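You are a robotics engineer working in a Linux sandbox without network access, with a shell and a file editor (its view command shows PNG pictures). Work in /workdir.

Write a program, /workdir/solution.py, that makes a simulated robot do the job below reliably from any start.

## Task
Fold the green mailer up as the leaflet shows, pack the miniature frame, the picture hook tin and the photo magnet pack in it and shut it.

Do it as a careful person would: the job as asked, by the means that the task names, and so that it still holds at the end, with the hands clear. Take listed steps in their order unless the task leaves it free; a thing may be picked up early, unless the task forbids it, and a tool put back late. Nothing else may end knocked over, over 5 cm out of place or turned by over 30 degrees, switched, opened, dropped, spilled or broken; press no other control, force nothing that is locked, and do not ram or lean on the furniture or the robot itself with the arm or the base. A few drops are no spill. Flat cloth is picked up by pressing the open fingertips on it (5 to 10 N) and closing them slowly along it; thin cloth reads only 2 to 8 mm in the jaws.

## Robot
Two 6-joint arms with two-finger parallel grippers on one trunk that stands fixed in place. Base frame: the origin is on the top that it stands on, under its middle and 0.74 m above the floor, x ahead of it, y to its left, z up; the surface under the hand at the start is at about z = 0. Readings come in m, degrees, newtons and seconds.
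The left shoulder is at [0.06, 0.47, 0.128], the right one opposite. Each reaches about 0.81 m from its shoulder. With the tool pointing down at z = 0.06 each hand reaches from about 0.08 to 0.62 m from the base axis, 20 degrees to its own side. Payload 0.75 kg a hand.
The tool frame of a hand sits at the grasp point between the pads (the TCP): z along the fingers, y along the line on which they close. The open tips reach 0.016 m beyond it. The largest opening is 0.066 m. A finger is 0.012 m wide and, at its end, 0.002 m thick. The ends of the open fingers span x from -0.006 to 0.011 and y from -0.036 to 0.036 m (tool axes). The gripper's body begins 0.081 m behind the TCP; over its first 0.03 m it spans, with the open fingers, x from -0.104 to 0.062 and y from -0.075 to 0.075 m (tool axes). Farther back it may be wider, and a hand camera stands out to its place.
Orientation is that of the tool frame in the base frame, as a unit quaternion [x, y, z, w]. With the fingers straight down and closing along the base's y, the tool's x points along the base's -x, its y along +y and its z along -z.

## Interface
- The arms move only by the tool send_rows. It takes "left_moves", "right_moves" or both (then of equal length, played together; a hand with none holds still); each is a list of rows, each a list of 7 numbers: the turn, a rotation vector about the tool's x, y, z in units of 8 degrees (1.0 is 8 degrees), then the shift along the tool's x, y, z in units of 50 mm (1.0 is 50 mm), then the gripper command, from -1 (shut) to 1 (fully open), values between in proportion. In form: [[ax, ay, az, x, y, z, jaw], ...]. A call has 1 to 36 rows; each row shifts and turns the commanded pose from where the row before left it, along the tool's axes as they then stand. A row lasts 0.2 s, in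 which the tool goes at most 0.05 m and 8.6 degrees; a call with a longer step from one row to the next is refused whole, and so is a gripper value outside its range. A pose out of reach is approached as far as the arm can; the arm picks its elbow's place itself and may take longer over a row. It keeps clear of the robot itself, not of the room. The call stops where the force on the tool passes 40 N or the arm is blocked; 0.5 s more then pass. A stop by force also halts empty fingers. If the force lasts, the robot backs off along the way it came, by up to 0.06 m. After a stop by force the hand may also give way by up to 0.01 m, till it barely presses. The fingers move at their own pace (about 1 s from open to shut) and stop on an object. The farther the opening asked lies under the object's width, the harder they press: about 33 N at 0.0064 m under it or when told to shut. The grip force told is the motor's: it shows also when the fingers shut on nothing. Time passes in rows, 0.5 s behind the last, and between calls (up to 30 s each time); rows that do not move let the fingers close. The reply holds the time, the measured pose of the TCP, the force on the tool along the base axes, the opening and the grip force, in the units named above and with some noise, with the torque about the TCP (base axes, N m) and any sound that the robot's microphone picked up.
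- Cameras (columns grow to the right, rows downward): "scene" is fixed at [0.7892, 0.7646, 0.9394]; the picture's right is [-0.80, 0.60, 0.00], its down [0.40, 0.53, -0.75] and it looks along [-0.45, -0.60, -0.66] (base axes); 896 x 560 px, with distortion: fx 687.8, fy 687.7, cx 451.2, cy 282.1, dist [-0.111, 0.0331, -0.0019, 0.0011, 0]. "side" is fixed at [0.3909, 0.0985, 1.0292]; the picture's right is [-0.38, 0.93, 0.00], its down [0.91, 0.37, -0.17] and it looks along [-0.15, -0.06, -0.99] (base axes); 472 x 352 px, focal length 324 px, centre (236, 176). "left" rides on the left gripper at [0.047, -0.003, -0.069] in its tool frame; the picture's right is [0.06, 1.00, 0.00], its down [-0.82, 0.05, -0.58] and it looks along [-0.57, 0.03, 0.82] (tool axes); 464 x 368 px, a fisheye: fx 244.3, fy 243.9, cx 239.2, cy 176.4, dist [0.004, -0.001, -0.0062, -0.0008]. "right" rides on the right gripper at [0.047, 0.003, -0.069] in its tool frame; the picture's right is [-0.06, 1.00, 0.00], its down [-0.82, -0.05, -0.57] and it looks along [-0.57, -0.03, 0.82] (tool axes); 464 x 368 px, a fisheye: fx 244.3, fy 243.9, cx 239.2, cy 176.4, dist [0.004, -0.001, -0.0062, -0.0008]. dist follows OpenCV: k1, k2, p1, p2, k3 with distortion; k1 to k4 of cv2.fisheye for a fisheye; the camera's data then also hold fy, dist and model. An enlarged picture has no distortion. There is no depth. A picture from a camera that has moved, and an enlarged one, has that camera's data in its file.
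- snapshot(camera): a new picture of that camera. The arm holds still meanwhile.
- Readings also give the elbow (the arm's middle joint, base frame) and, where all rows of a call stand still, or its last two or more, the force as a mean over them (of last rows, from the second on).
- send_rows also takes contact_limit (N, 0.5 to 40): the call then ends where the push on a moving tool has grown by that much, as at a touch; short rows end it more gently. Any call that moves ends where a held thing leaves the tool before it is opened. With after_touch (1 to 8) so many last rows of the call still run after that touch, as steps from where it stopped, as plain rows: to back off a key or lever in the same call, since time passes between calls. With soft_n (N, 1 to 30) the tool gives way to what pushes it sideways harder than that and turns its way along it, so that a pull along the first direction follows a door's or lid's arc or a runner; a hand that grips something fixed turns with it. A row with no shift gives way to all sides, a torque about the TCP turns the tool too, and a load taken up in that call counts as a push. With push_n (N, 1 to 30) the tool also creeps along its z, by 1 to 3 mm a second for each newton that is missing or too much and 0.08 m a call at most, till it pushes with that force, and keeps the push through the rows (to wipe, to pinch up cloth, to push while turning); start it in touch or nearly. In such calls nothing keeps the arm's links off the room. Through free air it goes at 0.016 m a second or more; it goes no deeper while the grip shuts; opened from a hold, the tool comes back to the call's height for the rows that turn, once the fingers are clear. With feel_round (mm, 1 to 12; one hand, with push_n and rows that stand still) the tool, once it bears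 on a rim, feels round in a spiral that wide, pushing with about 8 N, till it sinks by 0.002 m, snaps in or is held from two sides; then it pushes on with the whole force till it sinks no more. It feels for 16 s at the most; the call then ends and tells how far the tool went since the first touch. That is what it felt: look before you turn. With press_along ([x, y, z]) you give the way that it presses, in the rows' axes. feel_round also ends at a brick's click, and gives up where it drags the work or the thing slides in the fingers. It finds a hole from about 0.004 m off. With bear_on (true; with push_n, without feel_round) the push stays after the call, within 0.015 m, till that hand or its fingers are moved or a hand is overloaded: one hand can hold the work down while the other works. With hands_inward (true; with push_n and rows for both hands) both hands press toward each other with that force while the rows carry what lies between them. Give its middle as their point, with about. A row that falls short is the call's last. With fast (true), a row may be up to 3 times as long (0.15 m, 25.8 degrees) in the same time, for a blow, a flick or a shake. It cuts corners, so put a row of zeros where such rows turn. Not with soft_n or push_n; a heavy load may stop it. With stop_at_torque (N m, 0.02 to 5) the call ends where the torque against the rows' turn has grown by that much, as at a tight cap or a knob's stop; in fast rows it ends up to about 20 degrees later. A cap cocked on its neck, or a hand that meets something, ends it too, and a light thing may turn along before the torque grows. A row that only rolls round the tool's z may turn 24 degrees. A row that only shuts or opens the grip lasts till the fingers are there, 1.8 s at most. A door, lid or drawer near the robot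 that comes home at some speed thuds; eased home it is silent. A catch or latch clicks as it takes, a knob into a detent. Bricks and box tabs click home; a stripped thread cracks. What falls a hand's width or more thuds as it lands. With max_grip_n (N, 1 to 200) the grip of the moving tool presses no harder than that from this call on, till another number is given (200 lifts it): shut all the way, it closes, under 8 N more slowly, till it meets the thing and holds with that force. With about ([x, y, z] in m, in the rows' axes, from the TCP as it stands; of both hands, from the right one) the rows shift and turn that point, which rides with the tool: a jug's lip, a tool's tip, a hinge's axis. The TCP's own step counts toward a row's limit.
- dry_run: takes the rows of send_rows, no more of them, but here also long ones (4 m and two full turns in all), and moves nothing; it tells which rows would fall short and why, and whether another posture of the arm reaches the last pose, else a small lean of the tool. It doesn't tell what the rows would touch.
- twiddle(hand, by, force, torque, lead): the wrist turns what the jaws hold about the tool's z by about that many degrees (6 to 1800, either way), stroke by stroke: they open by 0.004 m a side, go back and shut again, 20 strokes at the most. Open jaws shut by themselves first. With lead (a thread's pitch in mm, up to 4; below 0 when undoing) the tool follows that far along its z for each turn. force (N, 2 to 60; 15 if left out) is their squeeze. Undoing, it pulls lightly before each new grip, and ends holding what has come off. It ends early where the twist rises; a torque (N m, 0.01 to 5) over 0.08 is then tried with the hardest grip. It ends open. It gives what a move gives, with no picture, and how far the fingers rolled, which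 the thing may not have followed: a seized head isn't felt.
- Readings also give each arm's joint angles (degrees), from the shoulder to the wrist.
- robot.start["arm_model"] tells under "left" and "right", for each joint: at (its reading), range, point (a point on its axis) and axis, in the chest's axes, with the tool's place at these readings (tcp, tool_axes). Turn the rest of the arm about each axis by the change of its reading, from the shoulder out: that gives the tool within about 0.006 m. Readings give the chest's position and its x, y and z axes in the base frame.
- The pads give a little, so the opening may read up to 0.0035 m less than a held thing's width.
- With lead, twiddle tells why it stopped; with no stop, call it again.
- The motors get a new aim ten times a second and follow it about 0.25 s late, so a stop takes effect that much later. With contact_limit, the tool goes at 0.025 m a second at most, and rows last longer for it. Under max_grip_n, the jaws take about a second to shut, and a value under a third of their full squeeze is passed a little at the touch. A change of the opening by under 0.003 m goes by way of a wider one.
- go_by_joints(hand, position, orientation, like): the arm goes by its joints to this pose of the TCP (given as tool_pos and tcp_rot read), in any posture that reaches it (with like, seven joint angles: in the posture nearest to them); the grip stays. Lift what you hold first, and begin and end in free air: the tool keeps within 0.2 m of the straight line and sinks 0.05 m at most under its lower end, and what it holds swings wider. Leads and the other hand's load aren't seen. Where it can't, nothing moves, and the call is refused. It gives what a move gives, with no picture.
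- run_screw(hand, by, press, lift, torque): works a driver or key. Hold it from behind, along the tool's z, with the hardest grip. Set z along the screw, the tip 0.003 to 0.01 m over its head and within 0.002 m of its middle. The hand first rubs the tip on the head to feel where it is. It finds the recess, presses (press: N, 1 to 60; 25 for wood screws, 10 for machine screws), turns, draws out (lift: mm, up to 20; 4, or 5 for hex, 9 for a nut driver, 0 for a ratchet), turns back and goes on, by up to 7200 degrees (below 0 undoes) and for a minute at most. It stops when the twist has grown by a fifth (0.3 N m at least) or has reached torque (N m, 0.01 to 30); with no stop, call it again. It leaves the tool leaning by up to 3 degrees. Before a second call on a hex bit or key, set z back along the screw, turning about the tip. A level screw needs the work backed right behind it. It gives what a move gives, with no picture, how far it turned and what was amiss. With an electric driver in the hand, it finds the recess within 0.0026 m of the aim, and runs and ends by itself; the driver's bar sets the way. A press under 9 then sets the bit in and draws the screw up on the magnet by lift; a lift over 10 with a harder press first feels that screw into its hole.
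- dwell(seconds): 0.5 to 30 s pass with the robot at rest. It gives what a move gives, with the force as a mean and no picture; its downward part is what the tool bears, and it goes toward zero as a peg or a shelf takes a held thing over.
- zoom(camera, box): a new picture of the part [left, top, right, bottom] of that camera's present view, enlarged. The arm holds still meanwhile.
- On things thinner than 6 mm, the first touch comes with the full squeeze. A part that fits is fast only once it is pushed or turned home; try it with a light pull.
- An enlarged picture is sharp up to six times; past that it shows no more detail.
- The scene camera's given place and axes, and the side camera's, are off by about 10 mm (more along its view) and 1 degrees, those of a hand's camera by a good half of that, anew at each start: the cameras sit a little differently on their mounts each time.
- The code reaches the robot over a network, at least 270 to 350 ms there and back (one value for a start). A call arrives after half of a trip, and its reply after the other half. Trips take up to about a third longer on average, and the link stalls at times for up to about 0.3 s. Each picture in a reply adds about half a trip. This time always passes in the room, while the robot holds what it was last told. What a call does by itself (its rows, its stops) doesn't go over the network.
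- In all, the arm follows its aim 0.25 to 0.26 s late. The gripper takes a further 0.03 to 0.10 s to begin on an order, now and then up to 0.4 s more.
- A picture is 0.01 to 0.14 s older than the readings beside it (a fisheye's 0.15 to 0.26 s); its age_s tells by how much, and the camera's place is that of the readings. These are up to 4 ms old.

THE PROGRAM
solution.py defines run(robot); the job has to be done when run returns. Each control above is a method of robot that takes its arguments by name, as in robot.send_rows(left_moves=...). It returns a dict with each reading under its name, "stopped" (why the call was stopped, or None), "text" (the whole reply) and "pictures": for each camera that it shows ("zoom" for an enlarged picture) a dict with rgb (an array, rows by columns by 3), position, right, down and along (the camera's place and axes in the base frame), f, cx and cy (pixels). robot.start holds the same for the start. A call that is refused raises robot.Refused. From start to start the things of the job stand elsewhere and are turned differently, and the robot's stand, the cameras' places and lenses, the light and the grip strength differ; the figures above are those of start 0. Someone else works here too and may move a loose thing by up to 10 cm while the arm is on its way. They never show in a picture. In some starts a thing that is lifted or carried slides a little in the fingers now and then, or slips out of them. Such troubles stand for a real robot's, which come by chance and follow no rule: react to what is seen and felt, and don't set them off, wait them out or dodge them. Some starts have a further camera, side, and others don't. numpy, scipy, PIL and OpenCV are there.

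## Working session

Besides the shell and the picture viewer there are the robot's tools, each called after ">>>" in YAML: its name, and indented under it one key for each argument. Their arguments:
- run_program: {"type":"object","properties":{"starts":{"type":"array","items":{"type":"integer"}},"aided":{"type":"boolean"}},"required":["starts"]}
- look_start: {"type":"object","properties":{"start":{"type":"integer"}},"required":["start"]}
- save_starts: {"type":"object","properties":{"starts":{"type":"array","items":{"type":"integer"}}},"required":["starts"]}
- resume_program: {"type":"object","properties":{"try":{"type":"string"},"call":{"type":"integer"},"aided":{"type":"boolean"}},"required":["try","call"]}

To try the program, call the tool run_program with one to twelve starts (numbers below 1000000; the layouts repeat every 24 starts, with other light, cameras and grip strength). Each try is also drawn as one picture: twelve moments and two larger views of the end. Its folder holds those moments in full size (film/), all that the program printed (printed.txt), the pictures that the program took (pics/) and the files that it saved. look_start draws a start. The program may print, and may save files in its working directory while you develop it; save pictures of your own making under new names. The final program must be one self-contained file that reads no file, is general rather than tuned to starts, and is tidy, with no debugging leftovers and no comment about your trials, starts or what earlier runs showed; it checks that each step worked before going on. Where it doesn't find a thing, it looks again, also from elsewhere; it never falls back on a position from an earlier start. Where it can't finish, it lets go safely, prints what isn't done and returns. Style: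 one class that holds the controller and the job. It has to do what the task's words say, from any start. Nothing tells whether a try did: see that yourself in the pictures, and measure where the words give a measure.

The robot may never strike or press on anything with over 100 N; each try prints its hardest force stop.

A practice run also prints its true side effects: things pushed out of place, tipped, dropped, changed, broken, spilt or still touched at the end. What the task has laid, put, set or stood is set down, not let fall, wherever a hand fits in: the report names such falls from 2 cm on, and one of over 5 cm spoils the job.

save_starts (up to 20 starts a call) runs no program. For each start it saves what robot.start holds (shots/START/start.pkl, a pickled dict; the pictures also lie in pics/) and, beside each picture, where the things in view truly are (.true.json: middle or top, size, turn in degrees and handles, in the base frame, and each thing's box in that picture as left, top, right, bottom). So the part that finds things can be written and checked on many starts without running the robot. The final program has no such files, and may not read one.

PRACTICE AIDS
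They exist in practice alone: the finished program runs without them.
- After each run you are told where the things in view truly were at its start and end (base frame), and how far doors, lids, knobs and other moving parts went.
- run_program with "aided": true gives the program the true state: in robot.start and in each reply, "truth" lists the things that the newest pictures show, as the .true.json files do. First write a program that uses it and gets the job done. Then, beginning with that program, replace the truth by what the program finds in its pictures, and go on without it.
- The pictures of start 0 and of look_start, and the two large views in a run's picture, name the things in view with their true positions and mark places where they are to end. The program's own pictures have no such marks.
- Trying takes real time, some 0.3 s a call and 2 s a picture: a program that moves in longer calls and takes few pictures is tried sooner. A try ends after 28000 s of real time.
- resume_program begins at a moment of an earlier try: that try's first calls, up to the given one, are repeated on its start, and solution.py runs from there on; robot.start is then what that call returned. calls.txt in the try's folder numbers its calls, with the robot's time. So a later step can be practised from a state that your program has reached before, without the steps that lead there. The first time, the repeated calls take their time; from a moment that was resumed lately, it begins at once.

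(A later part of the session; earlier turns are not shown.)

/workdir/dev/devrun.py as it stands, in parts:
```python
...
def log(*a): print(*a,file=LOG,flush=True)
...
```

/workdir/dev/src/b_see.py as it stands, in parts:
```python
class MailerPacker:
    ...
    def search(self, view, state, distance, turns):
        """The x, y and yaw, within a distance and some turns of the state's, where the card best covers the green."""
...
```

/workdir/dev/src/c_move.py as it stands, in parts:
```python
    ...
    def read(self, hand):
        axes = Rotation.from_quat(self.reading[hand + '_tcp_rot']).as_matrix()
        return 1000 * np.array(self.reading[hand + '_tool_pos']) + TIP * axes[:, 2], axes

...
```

```bash
cd /workdir; cat dev/src/b_see.py
```

```text
class MailerPacker:
    """The controller of the two arms, the sight, and the job."""

    def __init__(self, robot):
        self.robot = robot
        self.reading = robot.start
        self.state = np.zeros(STATE_SIZE)
        self.locked = []
        self.scene = robot.start['pictures']['scene']
        self.mounts = {}
        self.table_edge = None
        self.holder = None
        self.goal, self.sent, self.aimed, self.way = {}, {}, {}, {}
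        for hand in HANDS:
            tip, axes = self.read(hand)
            picture = robot.start['pictures'][hand]
            place, sight = self.placed(picture)
            self.mounts[hand] = (axes.T @ (place - tip), axes.T @ sight)
            self.goal[hand] = Pose(tip, axes, OPEN)
            self.anchor(hand)

    # Pictures

    @staticmethod
    def placed(picture):
        return 1000 * np.array(picture['position']), np.array([picture[k] for k in ('right', 'down', 'along')]).T

    def view_of(self, name, picture):
        """A picture without distortion, sorted into colours, with what places its camera."""
        rgb, focal, centre = picture['rgb'], picture['f'], np.array([picture['cx'], picture['cy']])
        if picture.get('model'):
            lens = np.array([[focal, 0, centre[0] - 0.5], [0, picture['fy'], centre[1] - 0.5], [0, 0, 1]])
            fisheye = picture['model'] == 'fisheye'
            size = (660, 480) if fisheye else rgb.shape[1::-1]
            centre = np.array(size) / 2
            plain = np.array([[focal, 0, centre[0] - 0.5], [0, focal, centre[1] - 0.5], [0, 0, 1]])
            make_maps = (cv2.fisheye if fisheye else cv2).initUndistortRectifyMap
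            maps = make_maps(lens, np.array(picture['dist']), np.eye(3), plain, size, cv2.CV_32FC1)
            rgb = cv2.remap(rgb, *maps, cv2.INTER_CUBIC)
        view = {'name': name, 'focal': focal, 'centre': centre, 'size': np.array(rgb.shape[1::-1]), **colours(rgb)}
        view['rgb'] = rgb  #DEV
        if name in HANDS:
            view['joints'] = self.read_joints(name)
        self.mask_robot(view)
        return view

    def mask_robot(self, view):
        """The robot mirrors the table's colour here and there, so nothing counts as wood where it stands."""
        camera = self.camera(view, self.state)
        parts = [block((-50, 50), (-50, 50), (0, 80))]
        for hand in HANDS:
            tip, axes, points, _ = forward(hand, self.joints(hand))
            gap = self.opening(hand) / 2
            finger = np.vstack([block((-9, 9), (gap - 4, gap + 6), (3, 3)),
                                block((-30, 30), (gap, gap + 30), (-65, -65))])
            parts += [part @ axes.T + tip for part in (finger, finger * [1, -1, 1], *HAND_BODY)]
            parts.append(np.vstack([point + block(*[(-28, 28)] * 3) for point in points[2:4]]))
        for part in parts:
            pixels, depths = self.project(view, camera, part)
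            if depths.min() > 5:
                for colour in ('wood', 'white'):
                    cv2.fillConvexPoly(view[colour], cv2.convexHull(np.int32(pixels)), 0)

    def hand_view(self, hand):
        return self.view_of(hand, self.call('snapshot', camera=hand)['pictures'][hand])

    def scene_view(self, middle, radius):
        """The scene camera's enlarged view of a ball."""
        place, axes = self.placed(self.scene)
        offset = (middle - place) @ axes
        pixel = self.scene['f'] * offset[:2] / offset[2] + [self.scene['cx'], self.scene['cy']]
        half = self.scene['f'] * radius / offset[2] * np.array([1.3, 0.85])
        size = np.array(self.scene['rgb'].shape[1::-1])
        box = [*np.clip(pixel - half, 0, size - 40), *np.clip(pixel + half, 40, size)]
        reply = self.call('zoom', camera='scene', box=[int(edge) for edge in box])
        return self.view_of('scene', reply['pictures']['zoom'])

    def camera(self, view, state, slack=np.zeros(6)):
        """Where a view's camera truly is, and its twists for each of its errors and for the view's own slack."""
        errors = state[ERRORS[view['name']]]
        if view['name'] in HANDS:
            tip, carrier, points, lines = forward(view['name'], view['joints'] + errors[:6])
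            twists = [turning(points, lines)]
            place, axes = self.mounts[view['name']]
        else:
            tip, carrier, twists = np.zeros(3), np.eye(3), []
            place, axes = self.placed(self.scene)
        place = tip + carrier @ (place + errors[-6:-3]) + slack[:3]
        axes = rotation(slack[3:]) @ carrier @ rotation(errors[-3:]) @ axes
        for ways in (carrier.T, np.eye(3)):
            twists += [shifting(ways), turning(place, ways)]
        return Camera(place, axes, np.vstack(twists))

    @staticmethod
    def project(view, camera, points):
        """Pixels and depths of points."""
        offsets = (points - camera.place) @ camera.axes
        depths = np.maximum(offsets[..., 2], 1)
        return view['focal'] * offsets[..., :2] / depths[..., None] + view['centre'], depths

    def overhead(self, view, camera, image, middle, half, cell, height=0):
        """An image of a view laid onto a level square: rows run along y, columns along x."""
        steps = np.arange(-half, half + cell / 2, cell)
        x, y = np.meshgrid(middle[0] + steps, middle[1] + steps)
        return sample(image, self.project(view, camera, np.dstack([x, y, np.full_like(x, height)]))[0])

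    # The model of the card

    def visible_edges(self, view, camera, state):
        """The edge points where the view should show green card end: their panels, and places in the blank."""
        panels = fold(state)
        axes, origins = panels[0][EDGE_PANELS], panels[1][EDGE_PANELS]
        sight = unit(np.einsum('nji,nj->ni', axes, camera.place - origins) - EDGE_POINTS)
        flat = EDGE_POINTS + 1.5 * np.sign(sight[:, 2:]) * UP
        points, outward = apply(axes, flat) + origins, apply(axes, EDGE_OUTWARD)
        pixels, depths = self.project(view, camera, points)
        keep = np.flatnonzero((abs(pixels - view['size'] / 2) < view['size'] / 2 - 4).all(1) & (depths > 30)
                              & (abs(sight[:, 2]) > 0.15))
        points, outward, pixels, scale = points[keep], outward[keep], pixels[keep], view['focal'] / depths[keep]
        along = self.project(view, camera, points + np.cross(axes[keep, :, 2], outward))[0] - pixels
        normals = unit(along[:, ::-1] * [1, -1])
        across = ((self.project(view, camera, points + outward)[0] - pixels) * normals).sum(1)[:, None]
        inside, outside = points - 2 * outward, points + outward * np.maximum(3, 3 / (abs(across) + 0.01))
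        hidden = card_distance(panels, camera.place, inside) < np.linalg.norm(inside - camera.place, axis=1) - 4
        clear = np.isinf(card_distance(panels, camera.place, outside))
        cut_shows = EDGE_IS_CUT[keep] & (3 * scale * (sight * EDGE_OUTWARD)[keep].sum(1) > 1.5)
        spaced = keep % np.ceil(0.6 / (np.linalg.norm(along, axis=1) + 0.01)) == 0
        edges = {'panels': EDGE_PANELS[keep], 'flat': flat[keep], 'pixels': pixels, 'scale': scale, 'clear': clear,
                 'normals': normals * np.sign(across)}
        return {key: value[spaced & ~hidden & (clear | cut_shows)] for key, value in edges.items()}

    def match_edges(self, view, camera, state, reach):
        """Pair each visible edge point with the nearest place across it where green gives way to wood or cut card."""
        edges = self.visible_edges(view, camera, state)
        if not len(edges['flat']):
            return None
        limit = np.clip(reach * edges['scale'], 3, 45)[:, None]
        steps = np.arange(-int(limit.max()) - 4, int(limit.max()) + 5)
        lines = edges['pixels'][:, None] + steps[:, None] * edges['normals'][:, None]
        card, wood, tint = (sample(view[name], lines) for name in ('card', 'wood', 'tint'))
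        ends = card[:, :-6] * card[:, 1:-5] * np.max([wood[:, 4:-2], wood[:, 5:-1], wood[:, 6:]], axis=0) > 0.4
        nearness = ends * (limit + 1 - abs(steps[3:-3]))
        halfway = steps[1:] - 0.5
        drop = np.maximum(-np.diff(tint), 0) ** 2 * (abs(halfway - steps[3:-3][nearness.argmax(1), None]) < 3.5)
        offsets = (drop * halfway).sum(1) / (drop.sum(1) + 1e-6)
        found = nearness.max(1) > 0
        middle, gap = len(steps) // 2, 4
        wrong = (wood[:, middle - gap] > 0.5) | (edges['clear'] & (card[:, middle:middle + gap + 1].min(1) > 0.5))
        edges['pixels'] = edges['pixels'] + offsets[:, None] * edges['normals']
        close = found & (abs(offsets) < 1 + edges['scale'])
        return {key: value[found] for key, value in edges.items()} | {'hits': close.sum(), 'misses': wrong.sum()}

    def linearise(self, view, camera, state, match, reach):
        """Weighted misfits of a view's matched edges, and how they change with the mailer and with the camera."""
        axes, origins = fold(state)
        points = apply(axes[match['panels']], match['flat']) + origins[match['panels']]
        pixels, depths = self.project(view, camera, points)
        normals = match['normals']
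        misfits = ((pixels - match['pixels']) * normals).sum(1)
        slopes = np.c_[view['focal'] * normals, -((pixels - view['centre']) * normals).sum(1)] / depths[:, None]
        slopes = slopes @ camera.axes.T
        wrenches = np.c_[slopes, np.cross(points, slopes)]
        whole = np.vstack([shifting(np.eye(3)[:2]), turning(origins[:1], UP[None])])
        creases = turning(apply(axes, CREASE_POINTS) + origins, apply(axes, CREASE_AXES))[1:]
        change = np.c_[wrenches @ whole.T, wrenches @ creases.T * CARRIED_BY[match['panels']],
                       -wrenches @ camera.twists.T]
        noise = np.hypot(0.5, 0.4 * match['scale'])
        weights = 0.5 / noise / np.hypot(1, misfits / np.maximum(1.2 * noise, 0.3 * reach * match['scale']))
        return misfits * weights, change * weights[:, None]

    def fit(self, views, start, prior, spread, reaches=(16, 10, 6, 3, 2), fixed=0):
        """Fit the state, followed by six numbers of slack for each view, to the views' edges.

        The first `fixed` views keep the matches that they have.
        """
        state = start.copy()
        slack_spreads = [[0.8] * 3 + [0.25] * 3 if view['name'] in HANDS else [0.2] * 3 + [0.01] * 3 for view in views]
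        stiffness = (np.concatenate([spread, *slack_spreads]) + 1e-4) ** -2
        prior = np.r_[prior[:STATE_SIZE], np.zeros(6 * len(views))]
        for reach in reaches:
            for rematch in (True, False):
                normal, pull = np.diag(stiffness), stiffness * (prior - state)
                for index, view in enumerate(views):
                    slack = STATE_SIZE + 6 * index + np.arange(6)
                    camera = self.camera(view, state, state[slack])
                    if rematch and index >= fixed:
                        view['match'] = self.match_edges(view, camera, state, reach)
                    if view['match']:
                        misfits, change = self.linearise(view, camera, state, view['match'], reach)
                        columns = np.r_[:CREASES.stop, ERRORS[view['name']], slack]
                        normal[np.ix_(columns, columns)] += change.T @ change
                        pull[columns] -= change.T @ misfits
                state += np.linalg.solve(normal, pull)
        matches = [view['match'] for view in views[fixed:] if view['match']]
        return Fit(state, sum(match['hits'] for match in matches), sum(match['misses'] for match in matches),
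                   sum(self.stray(view, state) for view in views[fixed:]))

    def stray(self, view, state):
        """How many spots of a view are green where the model has no card, or wood where it has."""
        camera = self.camera(view, state)
        card, wood = (view[colour][5::10, 5::10].ravel() > 0.7 for colour in ('card', 'wood'))
        pixels = np.dstack(np.meshgrid(*(np.arange(5, size, 10) + 0.5 for size in view['size']))).reshape(-1, 2)
        sights = np.c_[(pixels - view['centre']) / view['focal'], np.ones(len(pixels))] @ camera.axes.T
        covered = np.isfinite(card_distance(fold(state), camera.place, camera.place + sights))
        return (card & ~covered).sum() + (wood & covered).sum()

    def search(self, view, state, distance, turns):
        """The x, y and yaw, within a distance and some turns of the state's, where the card best covers the green."""
        camera, cell, half = self.camera(view, state), 4, 340
        evidence = self.overhead(view, camera, view['card'] - view['wood'], state, half + distance, cell)
        steps = np.arange(-distance, distance + 1, cell)
        far = np.hypot(*np.meshgrid(steps, steps))
        best = (-np.inf, None)
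        for turn in turns:
            trial = state.copy()
            trial[2] += turn
            shadow = np.zeros((2 * half // cell + 1,) * 2, np.float32)
            for outline, axes, origin in zip(OUTLINES, *fold(trial)):
                sights = np.c_[outline, np.full(len(outline), 1.5)] @ axes.T + origin - camera.place
                points = camera.place[:2] + sights[:, :2] * camera.place[2] / -sights[:, 2:] - state[:2]
                cv2.fillPoly(shadow, [np.int32((points + half) / cell * 16)], 1, shift=4)
            scores = cv2.matchTemplate(evidence, shadow, cv2.TM_CCORR) - 0.3 * far - 0.3 * abs(turn)
            _, score, _, (column, row) = cv2.minMaxLoc(scores)
            if score > best[0]:
                best = (score, trial[:3] + [steps[column], steps[row], 0])
        return best[1]

    @staticmethod
    def merit(fit):
        return fit.hits - fit.misses - fit.stray

    @staticmethod
    def sound(fit):
        return fit.hits >= 30 and fit.misses < 0.25 * fit.hits

    def track(self, views, guesses):
        """The best fit of the mailer to some views, tried from each of the guessed angles of its creases."""
        spread = np.zeros(STATE_SIZE)
        spread[:3] = 15, 15, 5
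        spread[CREASES] = 3 * (abs(self.state[CREASES]) > 0.01)
        spread[self.locked] = 0
        start = np.r_[self.state, np.zeros(6 * len(views))]

        def improve(best, changes, margin=2):
            state = (start if best is None else best.state).copy()
            state[list(changes)] = list(changes.values())
            free = spread.copy()
            free[[index for index in changes if index >= CREASES.start]] = 12
            fit = self.fit(views, state, state, free)
            return fit if best is None or self.merit(fit) > self.merit(best) + margin else best

        def column(rank):
            return {CREASE[name]: angles[min(rank, len(angles) - 1)] for name, angles in guesses.items()}

        spread[list(column(0))] = 12
        best = improve(None, column(0))
        if views[0]['name'] == 'scene' and best.misses > 0.1 * best.hits:
            best = improve(best, dict(enumerate(self.search(views[0], best.state, 140, np.arange(-30, 31, 5)))))
        for rank in range(1, max(map(len, guesses.values()), default=0)):
            best = improve(best, column(rank))
        for name, angles in guesses.items():
            for angle in angles if len(guesses) > 1 else ():
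                if abs(angle - best.state[CREASE[name]]) > 10:
                    best = improve(best, {CREASE[name]: angle})
        for index in CREASE.values():
            for change in (-15, 15, -40, 40):
                if best.misses > 0.2 * best.hits and index not in self.locked:
                    best = improve(best, {index: best.state[index] + change}, 12)
        return best

    def look(self, guesses=None):
        """Find the mailer's place and creases anew; `guesses` lists likely angles of the creases that have moved."""
        spread_out = self.angle('back') < 45
        views = [self.scene_view(self.to_base((-70, 0, 0) if spread_out else (0, 0, 60)), 330)]
        for hand in HANDS:
            view = {'name': hand, 'joints': self.read_joints(hand), 'focal': 240, 'centre': np.array([320, 220]),
                    'size': np.array([640, 440])}
            in_sight = self.visible_edges(view, self.camera(view, self.state), self.state)['flat']
            if len(in_sight) > 25 and not (self.holder and self.holder[0] == hand):
                views.append(self.hand_view(hand))
        best = self.track(views, guesses or {})
        if best.hits < 30 or best.misses > 0.5 * best.hits:
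            raise RuntimeError('the mailer was lost from sight')
        self.state[:CREASES.stop] = best.state[:CREASES.stop]

    def angle(self, crease):
        return self.state[CREASE[crease]]

    def expect(self, angles, for_good=False):
        creases = [CREASE[name] for name in angles]
        self.state[creases] = list(angles.values())
        self.locked += creases * for_good

    def clearance(self, pose):
        """How near the open hand comes to the mailer in a pose."""
        axes, origins = fold(self.state)
        points = (apply(axes[EDGE_PANELS], EDGE_POINTS) + origins[EDGE_PANELS] - pose.tip) @ pose.axes
        return min(np.linalg.norm(points - np.clip(points, part.min(0), part.max(0)), axis=1).min()
                   for part in (*HAND_BODY, OPEN_FINGERS))

    # Calibration, the table and the things

    def calibrate(self, views, state, fixed, reaches=(30, 20, 12, 7, 4, 2)):
        """Fit the flat blank's place and the errors of the arms and cameras to all views of it."""
        spread = np.r_[50, 50, 10, np.zeros(len(CREASE)), ERROR_SPREAD]
        prior = np.r_[state[:3], np.zeros(STATE_SIZE - 3)]
        return self.fit(views, state, prior, spread, reaches, fixed)

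    def add_view(self, views, state, view):
        """Take one more view of the flat blank into the calibration, if it fits; returns the new state."""
        start = np.r_[state, np.zeros(6)]
        best = self.calibrate(views + [view], start, len(views))
        if best.misses > 0.05 * best.hits or not self.sound(best):
            match = view['match']
            seen = self.search(view, start, 120, np.arange(-12, 13, 3))
            place, turn = self.camera(view, start).place, start[2] - seen[2]
            start[-6:] = *(rz(turn) @ (place - [*seen[:2], 0]) + [*start[:2], 0] - place), 0, 0, turn
            other = self.calibrate(views + [view], start, len(views))
            best, view['match'] = (other, view['match']) if self.merit(other) > self.merit(best) else (best, match)
        if not self.sound(best):
            return state
        views.append(view)
        return best.state

    def find_table_edge(self, views):
        """The x of the table's front edge: the step from light to dark that lies in the same place in all views."""
        steps, total = np.arange(-400, 401, 2), 0
        for view in views:
            camera = self.camera(view, self.state)
            light, wood = (self.overhead(view, camera, view[name], (400, 0), 400, 2) for name in ('light', 'wood'))
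            usable = (wood[:, :-4] > 0.9) & (light[:, 4:] > 3.5)
            drop = np.clip(light[:, :-4] - light[:, 4:], -0.25, 0.25) * usable
            total = total + drop.sum(0)
        places = 400 + steps[2:-2]
        return float(places[np.argmax(total * (abs(places - 400) < 130))])

    def find_thing(self, view, name, middle, distance, cell, top=THING_TOP):
        """The place and yaw of a thing near a point, or None: its rim has to stand out on all four sides."""
        length, width, colour = THINGS[name]
        camera, half = self.camera(view, self.state), 60
        foreign = sum(view[other] for other in ('red', 'blue') if other != colour)
        own, foreign = (self.overhead(view, camera, image, middle, half + distance, cell, top)
                        for image in (view[colour], foreign))
        corners = np.array([(1, 1), (1, -1), (-1, -1), (-1, 1)])
        if length == width:
            corners = np.c_[cos(np.arange(0, 360, 15)), sin(np.arange(0, 360, 15))]
        foot = (camera.place[:2] - middle[:2]) * THING_HEIGHT / camera.place[2]
        bearings = bearing(np.meshgrid(*[np.arange(-half, half + 1, cell)] * 2))
        on_table = middle[0] + np.arange(-distance, distance + 1, cell) < self.table_edge + 10

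        def shape(yaw, grown, with_sides=True):
            face = corners * [length / 2 + grown, width / 2 + grown] @ rz(yaw)[:2, :2].T
            hull = cv2.convexHull(np.int32((np.vstack([face, face + foot * with_sides]) + half) / cell * 16))
            return cv2.fillConvexPoly(np.zeros(bearings.shape, np.float32), hull, 1, shift=4)

        def mean(image, part):
            return cv2.matchTemplate(image, part / part.sum(), cv2.TM_CCORR)

        best = (0.42, None)
        for yaw in np.arange(0, 180, 2 * cell) if length > width else [0]:
            body = shape(yaw, -cell / 2)
            rim, around = body - shape(yaw, -6, False), shape(yaw, 8) - body
            sides = [abs(wrap(bearings - yaw - way)) < 45 for way in (0, 90, 180, 270)]
            contrasts = [mean(own, rim * side) - mean(own, around * side) for side in sides]
            scores = np.minimum(2.5 * np.min(contrasts, axis=0), np.mean(contrasts, axis=0)) - 2 * mean(foreign, body)
            _, score, _, spot = cv2.minMaxLoc(scores * on_table)
            if score > best[0]:
                best = (score, np.r_[middle[:2] + np.array(spot) * cell - distance, yaw])
        self.score = best[0]  #DEV
        return best[1]
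```

```bash
cd /workdir; cat dev/devrun.py; cat dev/ed.py; cat dev/mock2.py
```

```text
import pickle,time,traceback,inspect,base64
LOG=open('log.txt','w')
def log(*a): print(*a,file=LOG,flush=True)
def ri(v): return str(np.round(v).astype(int).tolist()).replace(' ','')
def short(n):
    w=n.split()[2:]; g={'right':'+','left':'-'}.get(w[0],''); w=' '.join(w[1:] if g else w)
    return {'front wall':'front','back wall':'back','front ear':'front ear','back ear':'back ear','lid wing':'wing','outer wall':'outer','wall top':'top','inner wall':'inner','lid':'lid','tuck flap':'tuck'}.get(w,w.split()[-1])+g
AB=lambda n:n.replace('front ear','fe').replace('back ear','be').replace('front','F').replace('back','B').replace('outer','o').replace('inner','i').replace('top','t').replace('wing','w')
def where():
    f=[x for x in inspect.stack(0)[1:] if x.lineno<NSRC and x.function not in('move','fly','go','insist','play','call','<lambda>','land','look')]
    return ' '.join(f'{x.function}:{x.lineno}' for x in f[:1])
class DevPacker(MailerPacker):
    def __init__(s,robot):
        s.fresh=set(); s.lastpic=-9; s.n=0; s.tr={}; s.ta={}; s.last={}
        if STATE and robot.start['time']>1:
            s.robot=robot; s.reading=robot.start; d=pickle.loads(STATE); s.__dict__.update(d)
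            s.goal={h:Pose(*g) for h,g in s.goal.items()}; s.holder=s.holder and (s.holder[0],Pose(*s.holder[1]))
        else: super().__init__(robot)
        s.marks={}; s.pics=[]; s.looks=[]; s.take(robot.start)
    def mark(s,name):
        d={k:v for k,v in s.__dict__.items() if k not in('robot','reading','marks','pics','looks','views')}; d['goal']={h:tuple(g) for h,g in s.goal.items()}; d['holder']=s.holder and (s.holder[0],tuple(s.holder[1]))
        d['scene']={k:v for k,v in s.scene.items() if k!='rgb'}|{'rgb':np.zeros(s.scene['rgb'].shape[:2]+(0,))}
        s.marks[name]=(s.n,pickle.dumps(d)); pickle.dump(s.marks,open('marks.pkl','wb')); log('MARK',name,s.n,'t',round(s.reading['time']),'cpu',round(time.process_time()),'real',time.strftime('%H:%M'))
    def take(s,r):
        if 'truth' in r: s.fresh=(s.fresh if 'pictures' in r and r['pictures'] and s.n-s.lastpic==1 else set())|{short(t['name']) for t in r['truth'] if 'now' in t and t['name'].startswith('green mailer ')}
        if r.get('pictures'): s.lastpic=s.n
        for t in r.get('truth',[]):
            s.tr[t['name']]=t
            if 'now' in t and t['name'].startswith('green mailer '): s.ta[short(t['name'])]=t['now']
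    def call(s,control,**k):
        try: r=super().call(control,**k)
        except RuntimeError as e: s.n+=REFUSED_COUNTS; log('  REFUSED',where(),str(e)[:200]); raise
        s.n+=1; s.take(r)
        if r.get('stopped'): log('  STOP',where(),r['stopped'][:110])
        for l in r['text'].split('\n'):
            if 'heard' in l or 'short' in l: log('  TEXT',l[:140])
        return r
    def truebox(s):
        m=s.tr.get('green mailer'); return np.array([m['centre'][0]*1000,m['centre'][1]*1000,wrap(m['yaw']-90)]) if m else s.state[:3].copy()
    def changes(s):
        now=dict(s.ta); m=s.tr.get('green mailer'); o=[f'{AB(k)}={v:.0f}' for k,v in now.items() if abs(v-s.last.get(k,0))>=1.5 and s.last.update({k:v}) is None]
        if m:
            b=ri(s.truebox())+(f" tilt{m['tilt']}" if m['tilt'] else '')
            if b!=s.last.get('box'): o.append('box'+b); s.last['box']=b
        return ' '.join(o)
    def move(s,paths,**k):
        r=super().move(paths,**k); T=rz(-s.state[2])
        log(f' m{s.n} {where()}',' | '.join(f"{h[0].upper()}{ri(s.to_mailer(s.here(h).tip))} e{ri(T@(s.here(h).tip-s.goal[h].tip))} F{ri(T@s.reading[h+'_force'])} w{s.opening(h):.1f}" for h in paths),s.changes())
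        return r
    def track(s,views,guesses):
        x0=s.state.copy(); b=super().track(views,guesses); x=b.state; s.views=(views,x); d=x[:3]-s.truebox()
        log(f'L{s.n} {where()}',''.join(v['name'][0] for v in views),f"{b.hits}/{b.misses}/{b.stray}",'err',d.round(1),'slack',[round(float(np.linalg.norm(x[49+6*i:52+6*i])),1) for i,v in enumerate(views) if v['name']!='scene'],
            ' '.join(f"{AB(n)}:{x[i]:.0f}({s.ta.get(n,0):.0f}{'' if n in s.fresh else '?'})" for n,i in CREASE.items() if n in guesses or (n in s.fresh and abs(x[i]-s.ta[n])>5)),s.changes())
        s.save(views,dict(x0=x0,guesses=guesses,x=x)); return b
    def save(s,views,d):
        if SAVE: pickle.dump(d|dict(locked=s.locked,edge=s.table_edge,ta=dict(s.ta),box=s.truebox(),tr={n:s.tr.get(n) for n in THINGS},mounts=s.mounts,scene={k:v for k,v in s.scene.items() if k!='rgb'},where=where(),
            views=[{k:v[k] for k in('name','focal','centre','size','joints','reading') if k in v}|{'jpg':cv2.imencode('.jpg',v['rgb'][...,::-1],[cv2.IMWRITE_JPEG_QUALITY,93,cv2.IMWRITE_JPEG_SAMPLING_FACTOR,cv2.IMWRITE_JPEG_SAMPLING_FACTOR_444])[1]} for v in views]),open(f'look{s.n:04d}.pkl','wb'))
    def view_of(s,name,picture):
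        v=super().view_of(name,picture); v['reading']={k:x for k,x in s.reading.items() if k.startswith(HANDS)}; return v
    def add_view(s,views,state,view):
        n=len(views); x=super().add_view(views,state,view); m=view.get('match'); log(f' cal{s.n}',view['name'],m and (int(m['hits']),int(m['misses'])),'' if len(views)>n else 'REJECTED'); s.save([view],dict(x0=state,x=x,cal=1)); return x
    def survey(s):
        super().survey(); log('CAL err',(s.state[:3]-s.truebox()).round(1),'edge',s.table_edge,'L',s.state[19:31].round(1),'R',s.state[31:43].round(1))
    def find_thing(s,view,name,*a):
        p=super().find_thing(view,name,*a); t=s.tr.get(name)
        log(f'T{s.n}',view['name'],name,p if p is None else p.round(),round(s.score,2),t and p is not None and ('err',(p[:2]-np.array(t['centre'][:2])*1000).round(1),wrap(p[2]-t['yaw'],180))); s.save([view],dict(x0=s.state.copy(),x=s.state.copy(),thing=(name,a))); return p
    def clear_hands(s):
        e=s.__dict__.pop('trouble',None); log('TROUBLE',repr(e)[:200],e and [f'{f.name}:{f.lineno}' for f in traceback.extract_tb(e.__traceback__)[1:] if f.lineno<NSRC]); s.shot(); super().clear_hands()
    def probe(s,on_lid): pass
    def setup(s,first): pass
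    def shot(s):
        v=s.scene_view(s.to_base((0,0,50)),260); cv2.imwrite(f'shot{s.n:04d}.jpg',v['rgb'][...,::-1])
REFUSED_COUNTS=0
def run(robot):
    s=DevPacker(robot); steps=s.steps(); FIRST=FIRST_*(robot.start['time']>1); s.setup(FIRST)
    try:
        for i in range(FIRST,min(LAST+1,len(steps))):
            log('==',i,steps[i][0]); s.attempt(steps[i][1]); s.mark(i+1)
        log('DONE',{AB(k):round(v) for k,v in s.ta.items()},[(ri(s.to_mailer(np.array(s.tr[n]['centre'])*1000))) for n in THINGS if n in s.tr])
    except Exception as e:
        log('FAILED',repr(e)[:200],[f'{f.name}:{f.lineno}' for f in traceback.extract_tb(e.__traceback__)[1:] if f.lineno<NSRC]); s.shot()
A,B,C,D,E=[f'/workdir/dev/src/{x}.py' for x in('a_head','b_see','c_move','d_job','e_run')]
def sub(f,a,b,n=1):
    s=open(f).read(); assert s.count(a)==n,(f,a,s.count(a)); open(f,'w').write(s.replace(a,b))
def between(f,a,b,new):
    s=open(f).read(); assert s.count(a)==1,(a,s.count(a)); i=s.index(a); j=s.index(b,i+1) if b else len(s); open(f,'w').write(s[:i]+new+s[j:])
"offline run on ideal arms over layouts: reach, limits, collisions"
import os,sys,pickle,json,glob,traceback; os.chdir('/tmp')
exec(compile(''.join(open(f).read() for f in sorted(glob.glob('/workdir/dev/src/*.py'))),'sol','exec'))
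from scipy.spatial import cKDTree
_c=open('/workdir/dev/chk.py').read(); _n={'np':np}; exec(_c[_c.index('def grid'):_c.index('def pdist')],_n)
_h=_n['hand'](0); _r=np.random.RandomState(0); C0=np.vstack(list(_h.values())); _k=_r.rand(len(C0))<0.15; FG=(np.sign(C0[:,1])*(np.arange(len(C0))<len(_h['fing'])))[_k]; C0=C0[_k]
def ri(v): return str(np.round(v).astype(int).tolist()).replace(' ','')
def segd(P,a,b): u=np.clip((P-a)@(b-a)/((b-a)@(b-a)),0,1); return np.linalg.norm(P-a-u[:,None]*(b-a),axis=1).min()
SEEN={}
class Mock:
    Refused=KeyError
    def cloud(m,h): p,R=m.P[h]; return (C0+np.outer(FG,[0,m.jaw[h]/2,0])+[0,0,15])@R.T+p
    def __init__(m,st):
        m.st=st; m.jaw={'left':66,'right':66}; m.start=pickle.load(open(f'/workdir/shots/{st}/start.pkl','rb')); m.T={t['name']:t for f in glob.glob(f'/workdir/shots/{st}/pics/*.true.json') for t in json.load(open(f))['things']}
        m.q={h:np.delete(m.start[h+'_joint angles'],2) for h in HANDS}; m.P={h:(np.array(m.start[h+'_tool_pos'])*1000,Rotation.from_quat(m.start[h+'_tcp_rot']).as_matrix()) for h in HANDS}; m.n=0; m.t=0
    def reply(m):
        r={'time':m.t,'stopped':None,'text':'click','pictures':{'scene':0}}; m.n+=1; m.t+=1
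        for h in HANDS: r.update({h+'_tool_pos':m.P[h][0]/1000,h+'_tcp_rot':Rotation.from_matrix(m.P[h][1]).as_quat(),h+'_joint angles':np.insert(m.q[h],2,0),h+'_force':np.zeros(3),h+'_gripper_width':0.052})
        return r
    def send_rows(m,left_moves=None,right_moves=None):
        Ws={h:{} for h in HANDS}
        for i in range(len(left_moves or right_moves)):
            m.t+=.2
            for h,rows in(('left',left_moves),('right',right_moves)):
                if not rows: continue
                r=rows[i]; W=Ws[h]; m.jaw[h]=(r[6]+1)*33
                p,R=m.P[h]; p=p+R@np.array(r[3:6])*50; R=R@rotation(np.array(r[:3])*8); m.P[h]=(p,R); q=inverse(h,p+TIP*R[:,2],R,m.q[h])
                low=lambda k,v,lim: W.__setitem__(k,min(W.get(k,999),round(v))) if v<lim else 0
                rr=np.hypot(*(p-200*R[:,2]-[60,470*SIDE[h],0])[:2])
                low('rmin',rr,175); low('rmax-',-rr,-565); low('q5',abs(q[4]),14)
                low(f'limit{np.argmin(np.minimum(q-JOINT_LOW,JOINT_HIGH-q))+1}',min((q-JOINT_LOW).min(),(JOINT_HIGH-q).min()),5); m.q[h]=q
                C=m.cloud(h); J=forward(h,q)[2]; low('self',segd(C[C0[:,0]<-60],J[2],J[3]),65)
                low('mast',(np.hypot(C[:,0],C[:,1])-np.where(C[:,2]<80,45,22)).min(),20); low('table',C[C0[:,2]<-70,2].min()+max(0,-(p+R[:,2]*TIP)[2]),8)
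                o=HANDS[h=='left']
                if np.linalg.norm(p-m.P[o][0])<330: low('hands',cKDTree(C).query(m.cloud(o))[0].min(),12)
        if os.environ.get("Q"): print(m.n,{h[0]:ri(m.q[h]) for h in HANDS})
        for h,W in Ws.items():
            for k,v in W.items(): SEEN.setdefault((' '.join(f'{f.name}:{f.lineno}' for f in traceback.extract_stack() if f.filename=='sol' and f.name not in('move','fly','go','play','call','insist','<lambda>')),h[0],k),[]).append(f'{m.st}:{v}')
        return m.reply()
    def go_by_joints(m,hand,position,orientation,like):
        R=Rotation.from_quat(orientation).as_matrix(); m.P[hand]=(np.array(position)*1000,R); m.q[hand]=inverse(hand,m.P[hand][0]+TIP*R[:,2],R,np.delete(like,2)); return m.reply()
    def dwell(m,seconds): return m.reply()
    def snapshot(m,camera): return m.reply()
class P(MailerPacker):
    nl=0
    def look(s,g=None,cameras=None): s.nl+=1; s.expect({k:v[0] for k,v in (g or {}).items()})
    def view_of(s,n,p): return {'name':n}
    def hand_view(s,h): return {'name':h}
    def scene_view(s,*a): return {'name':'scene'}
    def search(s,*a): t=s.robot.T['green mailer']; return np.array([t['centre'][0]*1000,t['centre'][1]*1000,wrap(t['yaw']-90)])
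    def add_view(s,V,x,v): V.append(v); return x.copy()
    def calibrate(s,V,x,*a): return Fit(x,0,0,0)
    def find_table_edge(s,V): return [340,420,460][s.robot.st%3]
    def find_thing(s,v,n,*a):
        t=s.robot.T.get(n) or s.robot.T['picture hook tin']; return np.array([t['centre'][0]*1000,t['centre'][1]*1000,t['yaw']])
for st in [int(a) for a in sys.argv[1:]] or [i for i in range(24) if i!=21]:
    M=Mock(st); s=P(M)
    try:
        for n,f in s.steps(): f()
        s.clear_hands()
        if len(sys.argv)>1: print(st,'ok',M.n,'calls',s.nl,'looks',round(M.t),'s')
    except Exception as e: print(st,'FAIL',repr(e)[:150],[f'{f.name}:{f.lineno}' for f in traceback.extract_tb(e.__traceback__)[1:]])
for k,v in SEEN.items(): print(*k,len(v),' '.join(sorted(v,key=lambda x:int(x.split(':')[1]))[:5]))
```

```bash
cd /workdir; for d in runs/07[0-2]_*; do echo "## $d"; awk '/^== 3/{f=1} /^== 4/{f=0} f' $d/log.txt | grep -E "creep|raise_front" | tail -n +4 | cut -c1-170; done | head -150
```

```text
## runs/070_start0
## runs/070_start10
## runs/070_start14
## runs/070_start16
## runs/070_start2
## runs/070_start4
 m201 creep:1046 R[-1,8,27] e[-3,-2,4] F[-2,-1,26] w1 be-=-60 be+=-56 B=157 box[315,-131,9]
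## runs/070_start5
## runs/070_start7
## runs/071_start10
 m197 raise_front:1174 R[14,30,62] e[3,0,1] F[11,10,0] w40 F=118 box[281,-120,-1]
 m198 raise_front:1175 R[-1,28,47] e[7,-2,4] F[8,8,12] w35 F=140 fe+=-5 fe-=-4
 m200 creep:1091 R[-3,28,44] e[7,-2,4] F[5,7,18] w34 F=144 fe+=-14 fe-=-14
 m202 creep:1091 R[-5,28,40] e[8,-2,4] F[3,7,30] w33 F=148 fe+=-25 fe-=-25
 m204 creep:1091 R[-7,28,36] e[6,-2,2] F[-2,4,28] w33 F=153 fe+=-42 fe-=-42
 m206 raise_front:1177 R[67,28,91] e[2,-2,1] F[10,11,1] w50 F=94 fe+=-34 fe-=-34
L211 raise_front:1182 slr 469/28/92 err [-0.2 -1.6  0. ] slack [1.2, 1.1] F:93(93) fe+:-30(-34) fe-:-33(-34) 
## runs/071_start14
 m198 raise_front:1174 R[14,29,57] e[4,-1,-3] F[11,8,-1] w41 F=116 box[273,-124,-2]
 m199 raise_front:1175 R[0,29,42] e[8,-1,-1] F[8,6,10] w34 fe+=-7 F=141 fe-=-7 box[272,-124,-2]
 m201 creep:1091 R[-2,28,40] e[9,-2,1] F[6,7,19] w33 fe+=-14 F=144 fe-=-14
 m203 creep:1091 R[-3,28,37] e[10,-2,1] F[5,8,29] w32 fe+=-25 F=148 fe-=-25
 m205 creep:1091 R[-4,28,34] e[9,-2,-1] F[-2,3,26] w32 fe+=-40 F=152 fe-=-40
 m207 raise_front:1177 R[66,30,86] e[1,0,-4] F[9,10,0] w50 fe+=-33 F=93 fe-=-33
L212 raise_front:1182 slr 556/36/98 err [4.1 0.6 0.6] slack [1.6, 0.3] F:93(93) fe+:-30(-32) fe-:-32(-32) 
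## runs/071_start16
 m201 raise_front:1174 R[15,29,62] e[4,-1,1] F[12,9,0] w41 F=115 box[278,-117,0]
 m202 raise_front:1175 R[1,28,44] e[10,-2,1] F[7,6,8] w34 fe-=-5 F=139 fe+=-6 box[277,-117,-1]
 m204 creep:1091 R[0,28,41] e[10,-2,2] F[7,7,19] w33 fe-=-10 F=142 fe+=-10
 m206 creep:1091 R[-2,28,37] e[11,-2,2] F[2,6,26] w32 fe-=-22 F=147 fe+=-22
 m208 creep:1091 R[-3,28,34] e[10,-2,0] F[1,7,32] w31 fe-=-34 F=151 fe+=-34
 m210 raise_front:1177 R[66,29,91] e[1,-1,1] F[10,11,1] w50 fe-=-28 F=92 fe+=-28 box[277,-118,-1]
L215 raise_front:1182 slr 505/19/119 err [-3.9 -4.7 -0.8] slack [0.8, 0.6] F:91(92) fe+:-26(-28) fe-:-27(-28) 
## runs/071_start2
 m192 raise_front:1174 R[14,28,61] e[3,-2,0] F[12,9,-1] w41 B=92 F=116 box[272,-119,0]
 m193 raise_front:1175 R[-2,28,45] e[6,-2,2] F[7,7,10] w34 fe-=-7 F=141 fe+=-7 box[272,-120,0]
 m195 creep:1091 R[-4,27,42] e[7,-3,3] F[6,9,16] w34 fe-=-13 F=144 fe+=-13
 m197 creep:1091 R[-5,27,40] e[8,-3,4] F[0,5,22] w33 fe-=-21 F=147 fe+=-21
 m199 creep:1091 R[-6,27,36] e[7,-3,2] F[-1,5,30] w32 fe-=-34 F=151 fe+=-34
 m201 raise_front:1177 R[65,28,89] e[0,-2,-1] F[9,11,0] w50 fe-=-30 F=92 fe+=-30
L206 raise_front:1182 slr 425/22/183 err [ 4.5 -2.3 -0.9] slack [1.4, 0.9] F:92(92) fe+:-25(-30) fe-:-29(-30) 
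## runs/071_start20
 m200 raise_front:1174 R[14,29,60] e[3,-1,-1] F[10,8,0] w40 F=117 B=91 box[280,-119,0]
 m201 raise_front:1175 R[-1,29,44] e[8,-1,1] F[7,5,11] w33 fe-=-7 fe+=-7 F=141 box[279,-120,-1]
 m203 creep:1091 R[-2,28,41] e[8,-2,2] F[6,7,18] w33 fe-=-14 fe+=-14 F=144
 m205 creep:1091 R[-4,28,38] e[9,-2,2] F[2,6,28] w32 fe-=-24 fe+=-24 F=148
 m207 creep:1091 R[-5,28,35] e[8,-2,1] F[0,6,31] w31 fe-=-37 fe+=-37 F=152
 m209 raise_front:1177 R[66,29,88] e[1,-1,-3] F[9,11,0] w50 fe-=-32 fe+=-32 F=93
L214 raise_front:1182 slr 375/45/136 err [-0.2 -0.1 -0. ] slack [1.3, 1.3] F:93(93) fe+:-28(-32) fe-:-31(-32) 
## runs/071_start4
 m221 raise_front:1174 R[14,32,63] e[3,2,3] F[11,10,0] w40 F=117
 m222 raise_front:1175 R[0,31,46] e[8,1,3] F[8,7,11] w34 fe-=-6 fe+=-7 F=140 box[287,-120,0]
 m224 creep:1091 R[-2,30,43] e[9,0,4] F[5,9,16] w33 fe-=-13 fe+=-13 F=143
 m226 creep:1091 R[-1,29,39] e[12,-1,4] F[2,6,24] w32 fe-=-20 fe+=-20 F=146
 m228 creep:1091 R[-2,29,37] e[11,-1,3] F[-2,6,30] w32 fe-=-31 fe+=-31 F=150
 m230 raise_front:1177 R[70,31,91] e[5,1,1] F[9,12,1] w50 fe-=-23 fe+=-23 F=91
L235 raise_front:1182 slr 468/25/136 err [-6.1 -0.5 -0.7] slack [1.6, 0.7] F:90(91) fe+:-21(-23) fe-:-23(-23) 
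## runs/072_start1
 m198 raise_front:1181 R[14,29,60] e[3,-1,-1] F[12,8,0] w40.3 F=119 box[277,-116,1]
 m199 raise_front:1182 R[0,28,45] e[8,-2,2] F[4,3,10] w34.7 F=141 fe+=-8 B=93 fe-=-7 box[276,-116,1]
 m201 creep:1098 R[-2,28,42] e[9,-2,2] F[5,5,18] w33.6 F=145 fe+=-15 fe-=-15
 m203 creep:1098 R[-3,28,38] e[9,-2,3] F[2,5,28] w32.5 F=148 fe+=-26 fe-=-26
 m205 creep:1098 R[-5,28,35] e[8,-2,1] F[-1,4,28] w32.2 F=153 fe+=-42 fe-=-42
 m207 raise_front:1184 R[66,29,90] e[1,-1,-1] F[9,10,0] w50.0 F=94 fe+=-35 fe-=-35
L212 raise_front:1189 slr 512/47/131 err [ 1.9 -7.3 -1. ] slack [1.3, 1.5] F:94(94) fe+:-32(-35) fe-:-34(-35) 
## runs/072_start11
 m201 raise_front:1181 R[13,30,59] e[2,0,-1] F[12,9,1] w39.8 F=118 box[272,-122,-1]
 m202 raise_front:1182 R[-1,30,45] e[7,0,2] F[9,6,15] w34.2 fe+=-5 F=140 fe-=-4
 m204 creep:1098 R[-3,30,41] e[7,0,2] F[5,4,18] w33.8 fe+=-15 F=144 fe-=-15
 m206 creep:1098 R[-5,30,38] e[8,0,2] F[3,7,27] w32.8 fe+=-26 F=148 fe-=-26
 m208 creep:1098 R[-6,29,34] e[7,-1,0] F[-2,1,28] w32.6 fe+=-42 F=153 fe-=-42
 m210 raise_front:1184 R[65,31,89] e[0,1,-2] F[9,10,1] w49.8 fe+=-36 F=94 fe-=-36
L215 raise_front:1189 slr 521/45/130 err [ 3.9 -2.1  0.7] slack [0.7, 1.8] F:93(94) fe+:-32(-36) fe-:-35(-36) 
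## runs/072_start14
 m197 raise_front:1181 R[13,28,62] e[2,-2,1] F[11,10,-1] w40.7 F=118 box[278,-120,-1]
 m198 raise_front:1182 R[-2,27,46] e[7,-3,3] F[6,7,12] w33.8 fe+=-7 F=141 fe-=-7
 m200 creep:1098 R[-3,27,43] e[7,-3,4] F[1,5,17] w33.1 fe+=-14 F=144 fe-=-14
 m202 creep:1098 R[-5,27,38] e[7,-3,3] F[0,6,27] w31.5 fe+=-28 F=150 fe-=-28
 m204 creep:1098 R[-7,27,34] e[6,-3,0] F[-4,3,26] w31.2 fe+=-50 F=155 fe-=-50
 m206 raise_front:1184 R[68,26,91] e[3,-4,1] F[9,10,0] w50.2 fe+=-37 F=95 B=92 fe-=-37
L211 raise_front:1189 slr 544/43/108 err [3.9 1.  0.5] slack [1.4, 0.2] F:95(94) fe+:-34(-37) fe-:-37(-37) 
## runs/072_start20
 m196 raise_front:1181 R[16,30,59] e[5,0,-2] F[9,6,-1] w40.3 F=114 B=92 box[271,-119,-1]
 m197 raise_front:1182 R[0,29,43] e[8,-1,1] F[4,4,8] w34.5 fe-=-5 fe+=-6 F=139 box[269,-120,-2]
 m199 creep:1098 R[-2,29,41] e[9,-1,2] F[4,6,18] w33.3 fe-=-9 fe+=-9 F=142
 m201 creep:1098 R[-3,28,38] e[9,-2,2] F[2,6,29] w32.1 fe-=-20 fe+=-20 F=146
 m203 creep:1098 R[-5,28,35] e[9,-2,1] F[-3,3,28] w32.1 fe-=-32 fe+=-32 F=150
 m205 raise_front:1184 R[66,29,89] e[1,-1,-1] F[9,11,0] w50.5 fe-=-22 fe+=-22 F=91
L210 raise_front:1189 slr 355/48/144 err [0.4 0.1 0.3] slack [0.9, 1.0] F:90(90) fe+:-21(-22) fe-:-21(-22) 
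## runs/072_start6
 m241 raise_front:1181 R[15,29,61] e[4,-1,0] F[12,9,0] w40.6 F=116 box[276,-122,-1]
 m242 raise_front:1182 R[0,28,44] e[8,-2,2] F[8,7,12] w34.2 fe-=-7 F=141 fe+=-7
 m244 creep:1098 R[-1,28,42] e[9,-2,3] F[2,3,17] w33.3 fe-=-14 F=144 fe+=-14
 m246 creep:1098 R[-3,28,38] e[10,-2,3] F[1,3,27] w32.3 fe-=-25 F=148 fe+=-25
 m249 creep:1098 R[-6,28,31] e[7,-2,-2] F[-1,6,28] w32.0 fe-=-58 F=158 fe+=-58
 m251 raise_front:1184 R[67,29,91] e[3,-1,1] F[9,9,0] w49.6 fe-=-39 F=95 fe+=-39 box[276,-123,-1]
L256 raise_front:1189 slr 455/28/166 err [ 0.7 -0.2  0.6] slack [2.0, 0.7] F:95(95) fe+:-31(-39) fe-:-38(-39) 
## runs/072_start8
 m192 raise_front:1181 R[14,29,61] e[3,-1,0] F[11,9,-1] w39.9 F=117 box[279,-120,0]
 m193 raise_front:1182 R[-1,29,45] e[7,-1,2] F[6,7,12] w34.2 fe-=-7 F=141 fe+=-8 box[278,-120,-1]
 m195 creep:1098 R[-3,29,42] e[8,-1,3] F[5,5,19] w33.4 fe-=-14 F=144 fe+=-14
 m197 creep:1098 R[-4,28,38] e[8,-2,3] F[1,6,29] w32.3 fe-=-25 F=148 fe+=-25
 m199 creep:1098 R[-6,28,35] e[7,-2,1] F[-3,2,27] w32.3 fe-=-42 F=153 fe+=-42
 m201 raise_front:1184 R[66,29,90] e[2,-1,0] F[9,11,0] w49.4 fe-=-34 F=94 fe+=-34
L206 raise_front:1189 slr 437/43/170 err [ 0.3 -0.4 -0.9] slack [2.8, 1.1] F:93(94) fe+:-30(-34) fe-:-33(-34) 
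```

```bash
cd /workdir; for d in runs/06[5-9]_* runs/07[0-2]_*; do python3 - $d <<'E'
import sys,re
d=sys.argv[1]; o=[]; ob=[]
try: L=open(d+'/log.txt').read().split('\n')
except: sys.exit()
on=0
for l in L:
    if l.startswith('== '):
        n=int(l.split()[1]); on=3<=n<=7
        if on: o.append(f'|{n}'); ob.append(f'|{n}')
    if l.startswith('TROUBLE') and on: o.append('T!')
    if on:
        m=re.search(r' F=(\d+)',l)
        if m and int(m[1])<110: o.append(m[1])
        m=re.search(r' B=(\d+)',l)
        if m: ob.append(m[1])
if len(o)>2: print(d[5:],'F',' '.join(o[:40]),'  B',' '.join(ob[:24]))
E
done
```

```text
069_start16 F |3 |4 41 93 |5 86 80   B |3 130 147 150 155 150 128 96 |4 91 |5 95 102 81 97 87 96
069_start2 F |3 |4 43 94 |5 92 85 82 80 82 80   B |3 130 147 150 155 156 150 129 97 |4 90 |5 92 100 80 96 88 97
069_start5 F |3 |4 94 |5 92 86 83   B |3 131 148 150 155 150 129 97 |4 90 |5 95 87 80
070_start0 F |3 |4 43 90 |5 94 91 80 92 90 |6 T!   B |3 131 147 150 155 157 150 130 97 |4 92 |5 97 80 84 80 |6 82
070_start10 F |3 |4 42 92 |5 95 93 81 92 |6 T!   B |3 130 147 150 155 156 149 129 96 |4 92 |5 96 94 96 80 |6
070_start14 F |3 |4 94 |5 85 92 |6 T!   B |3 130 147 150 155 156 150 129 96 |4 93 |5 97 94 96 93 90 80 |6
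070_start16 F |3 |4 40 93 |5 94 81 90 92 |6 T! T! 90   B |3 130 147 150 155 157 149 128 95 |4 91 |5 97 95 96 93 91 81 91 |6 88
070_start2 F |3 |4 42 94 |5 82 92 |6 T!   B |3 131 147 150 156 158 152 129 97 |4 92 |5 96 94 92 90 88 80 88 |6
070_start4 F |3 |4 42 93 |5 80 93 92 |6 T! T! 89   B |3 131 147 150 155 157 150 130 97 |4 91 |5 96 94 84 92 |6 90
070_start5 F |3 |4 42 92 |5 94 92 80 91 |6 |7   B |3 131 147 150 154 156 150 130 97 |4 92 |5 96 94 96 80 86 83 |6 |7
070_start7 F |3 42 |4 94 |5 96 95 83 92 |6 |7   B |3 131 146 150 154 156 149 129 97 |4 90 |5 94 84 89 92 |6 |7
071_start10 F |3 42 94 |4 81 93 |5 90 |6 |7   B |3 93 |4 90 81 89 |5 |6 |7
071_start14 F |3 93 |4 96 93 80 94 |5 91 T! T! 89 T!   B |3 94 92 |4 90 81 89 |5 88 90 88
071_start16 F |3 92 |4 79 93 |5 91 |6 |7   B |3 94 92 |4 90 81 89 |5 |6 |7
071_start2 F |3 92 |4 81 92 |5 |6 |7   B |3 92 |4 90 84 90 |5 |6 |7
071_start20 F |3 93 |4 96 93 81 92 |5 |6 T! |7   B |3 94 91 |4 82 89 |5 |6 91 |7
071_start4 F |3 91 |4 93 91 80 90 |5 |6 |7   B |3 93 91 |4 90 80 89 |5 |6 |7
072_start1 F |3 94 |4 T! 87 92 |5 T! T! |6 |7 91   B |3 94 93 |4 90 88 86 84 82 87 80 87 |5 86 |6 |7
072_start11 F |3 94 |4 82 91 92 |5 |6 |7 91   B |3 95 92 |4 90 83 89 |5 |6 |7
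072_start14 F |3 95 |4 T! 92 95 83 89 92 |5 T! T! T!   B |3 94 92 |4 90 87 85 90 80 90 |5 88
072_start20 F |3 91 |4 93 91 80 88 91 |5 |6 |7   B |3 93 92 |4 82 89 91 |5 |6 |7
072_start6 F |3 95 |4 97 96 106 99 96 T! 106 99 96 T! 101 96 T!   B |3 95 92 |4 90 87 85 84
072_start8 F |3 94 |4 82 88 92 |5 |6 |7   B |3 95 93 |4 90 89 83 89 |5 87 |6 |7
```

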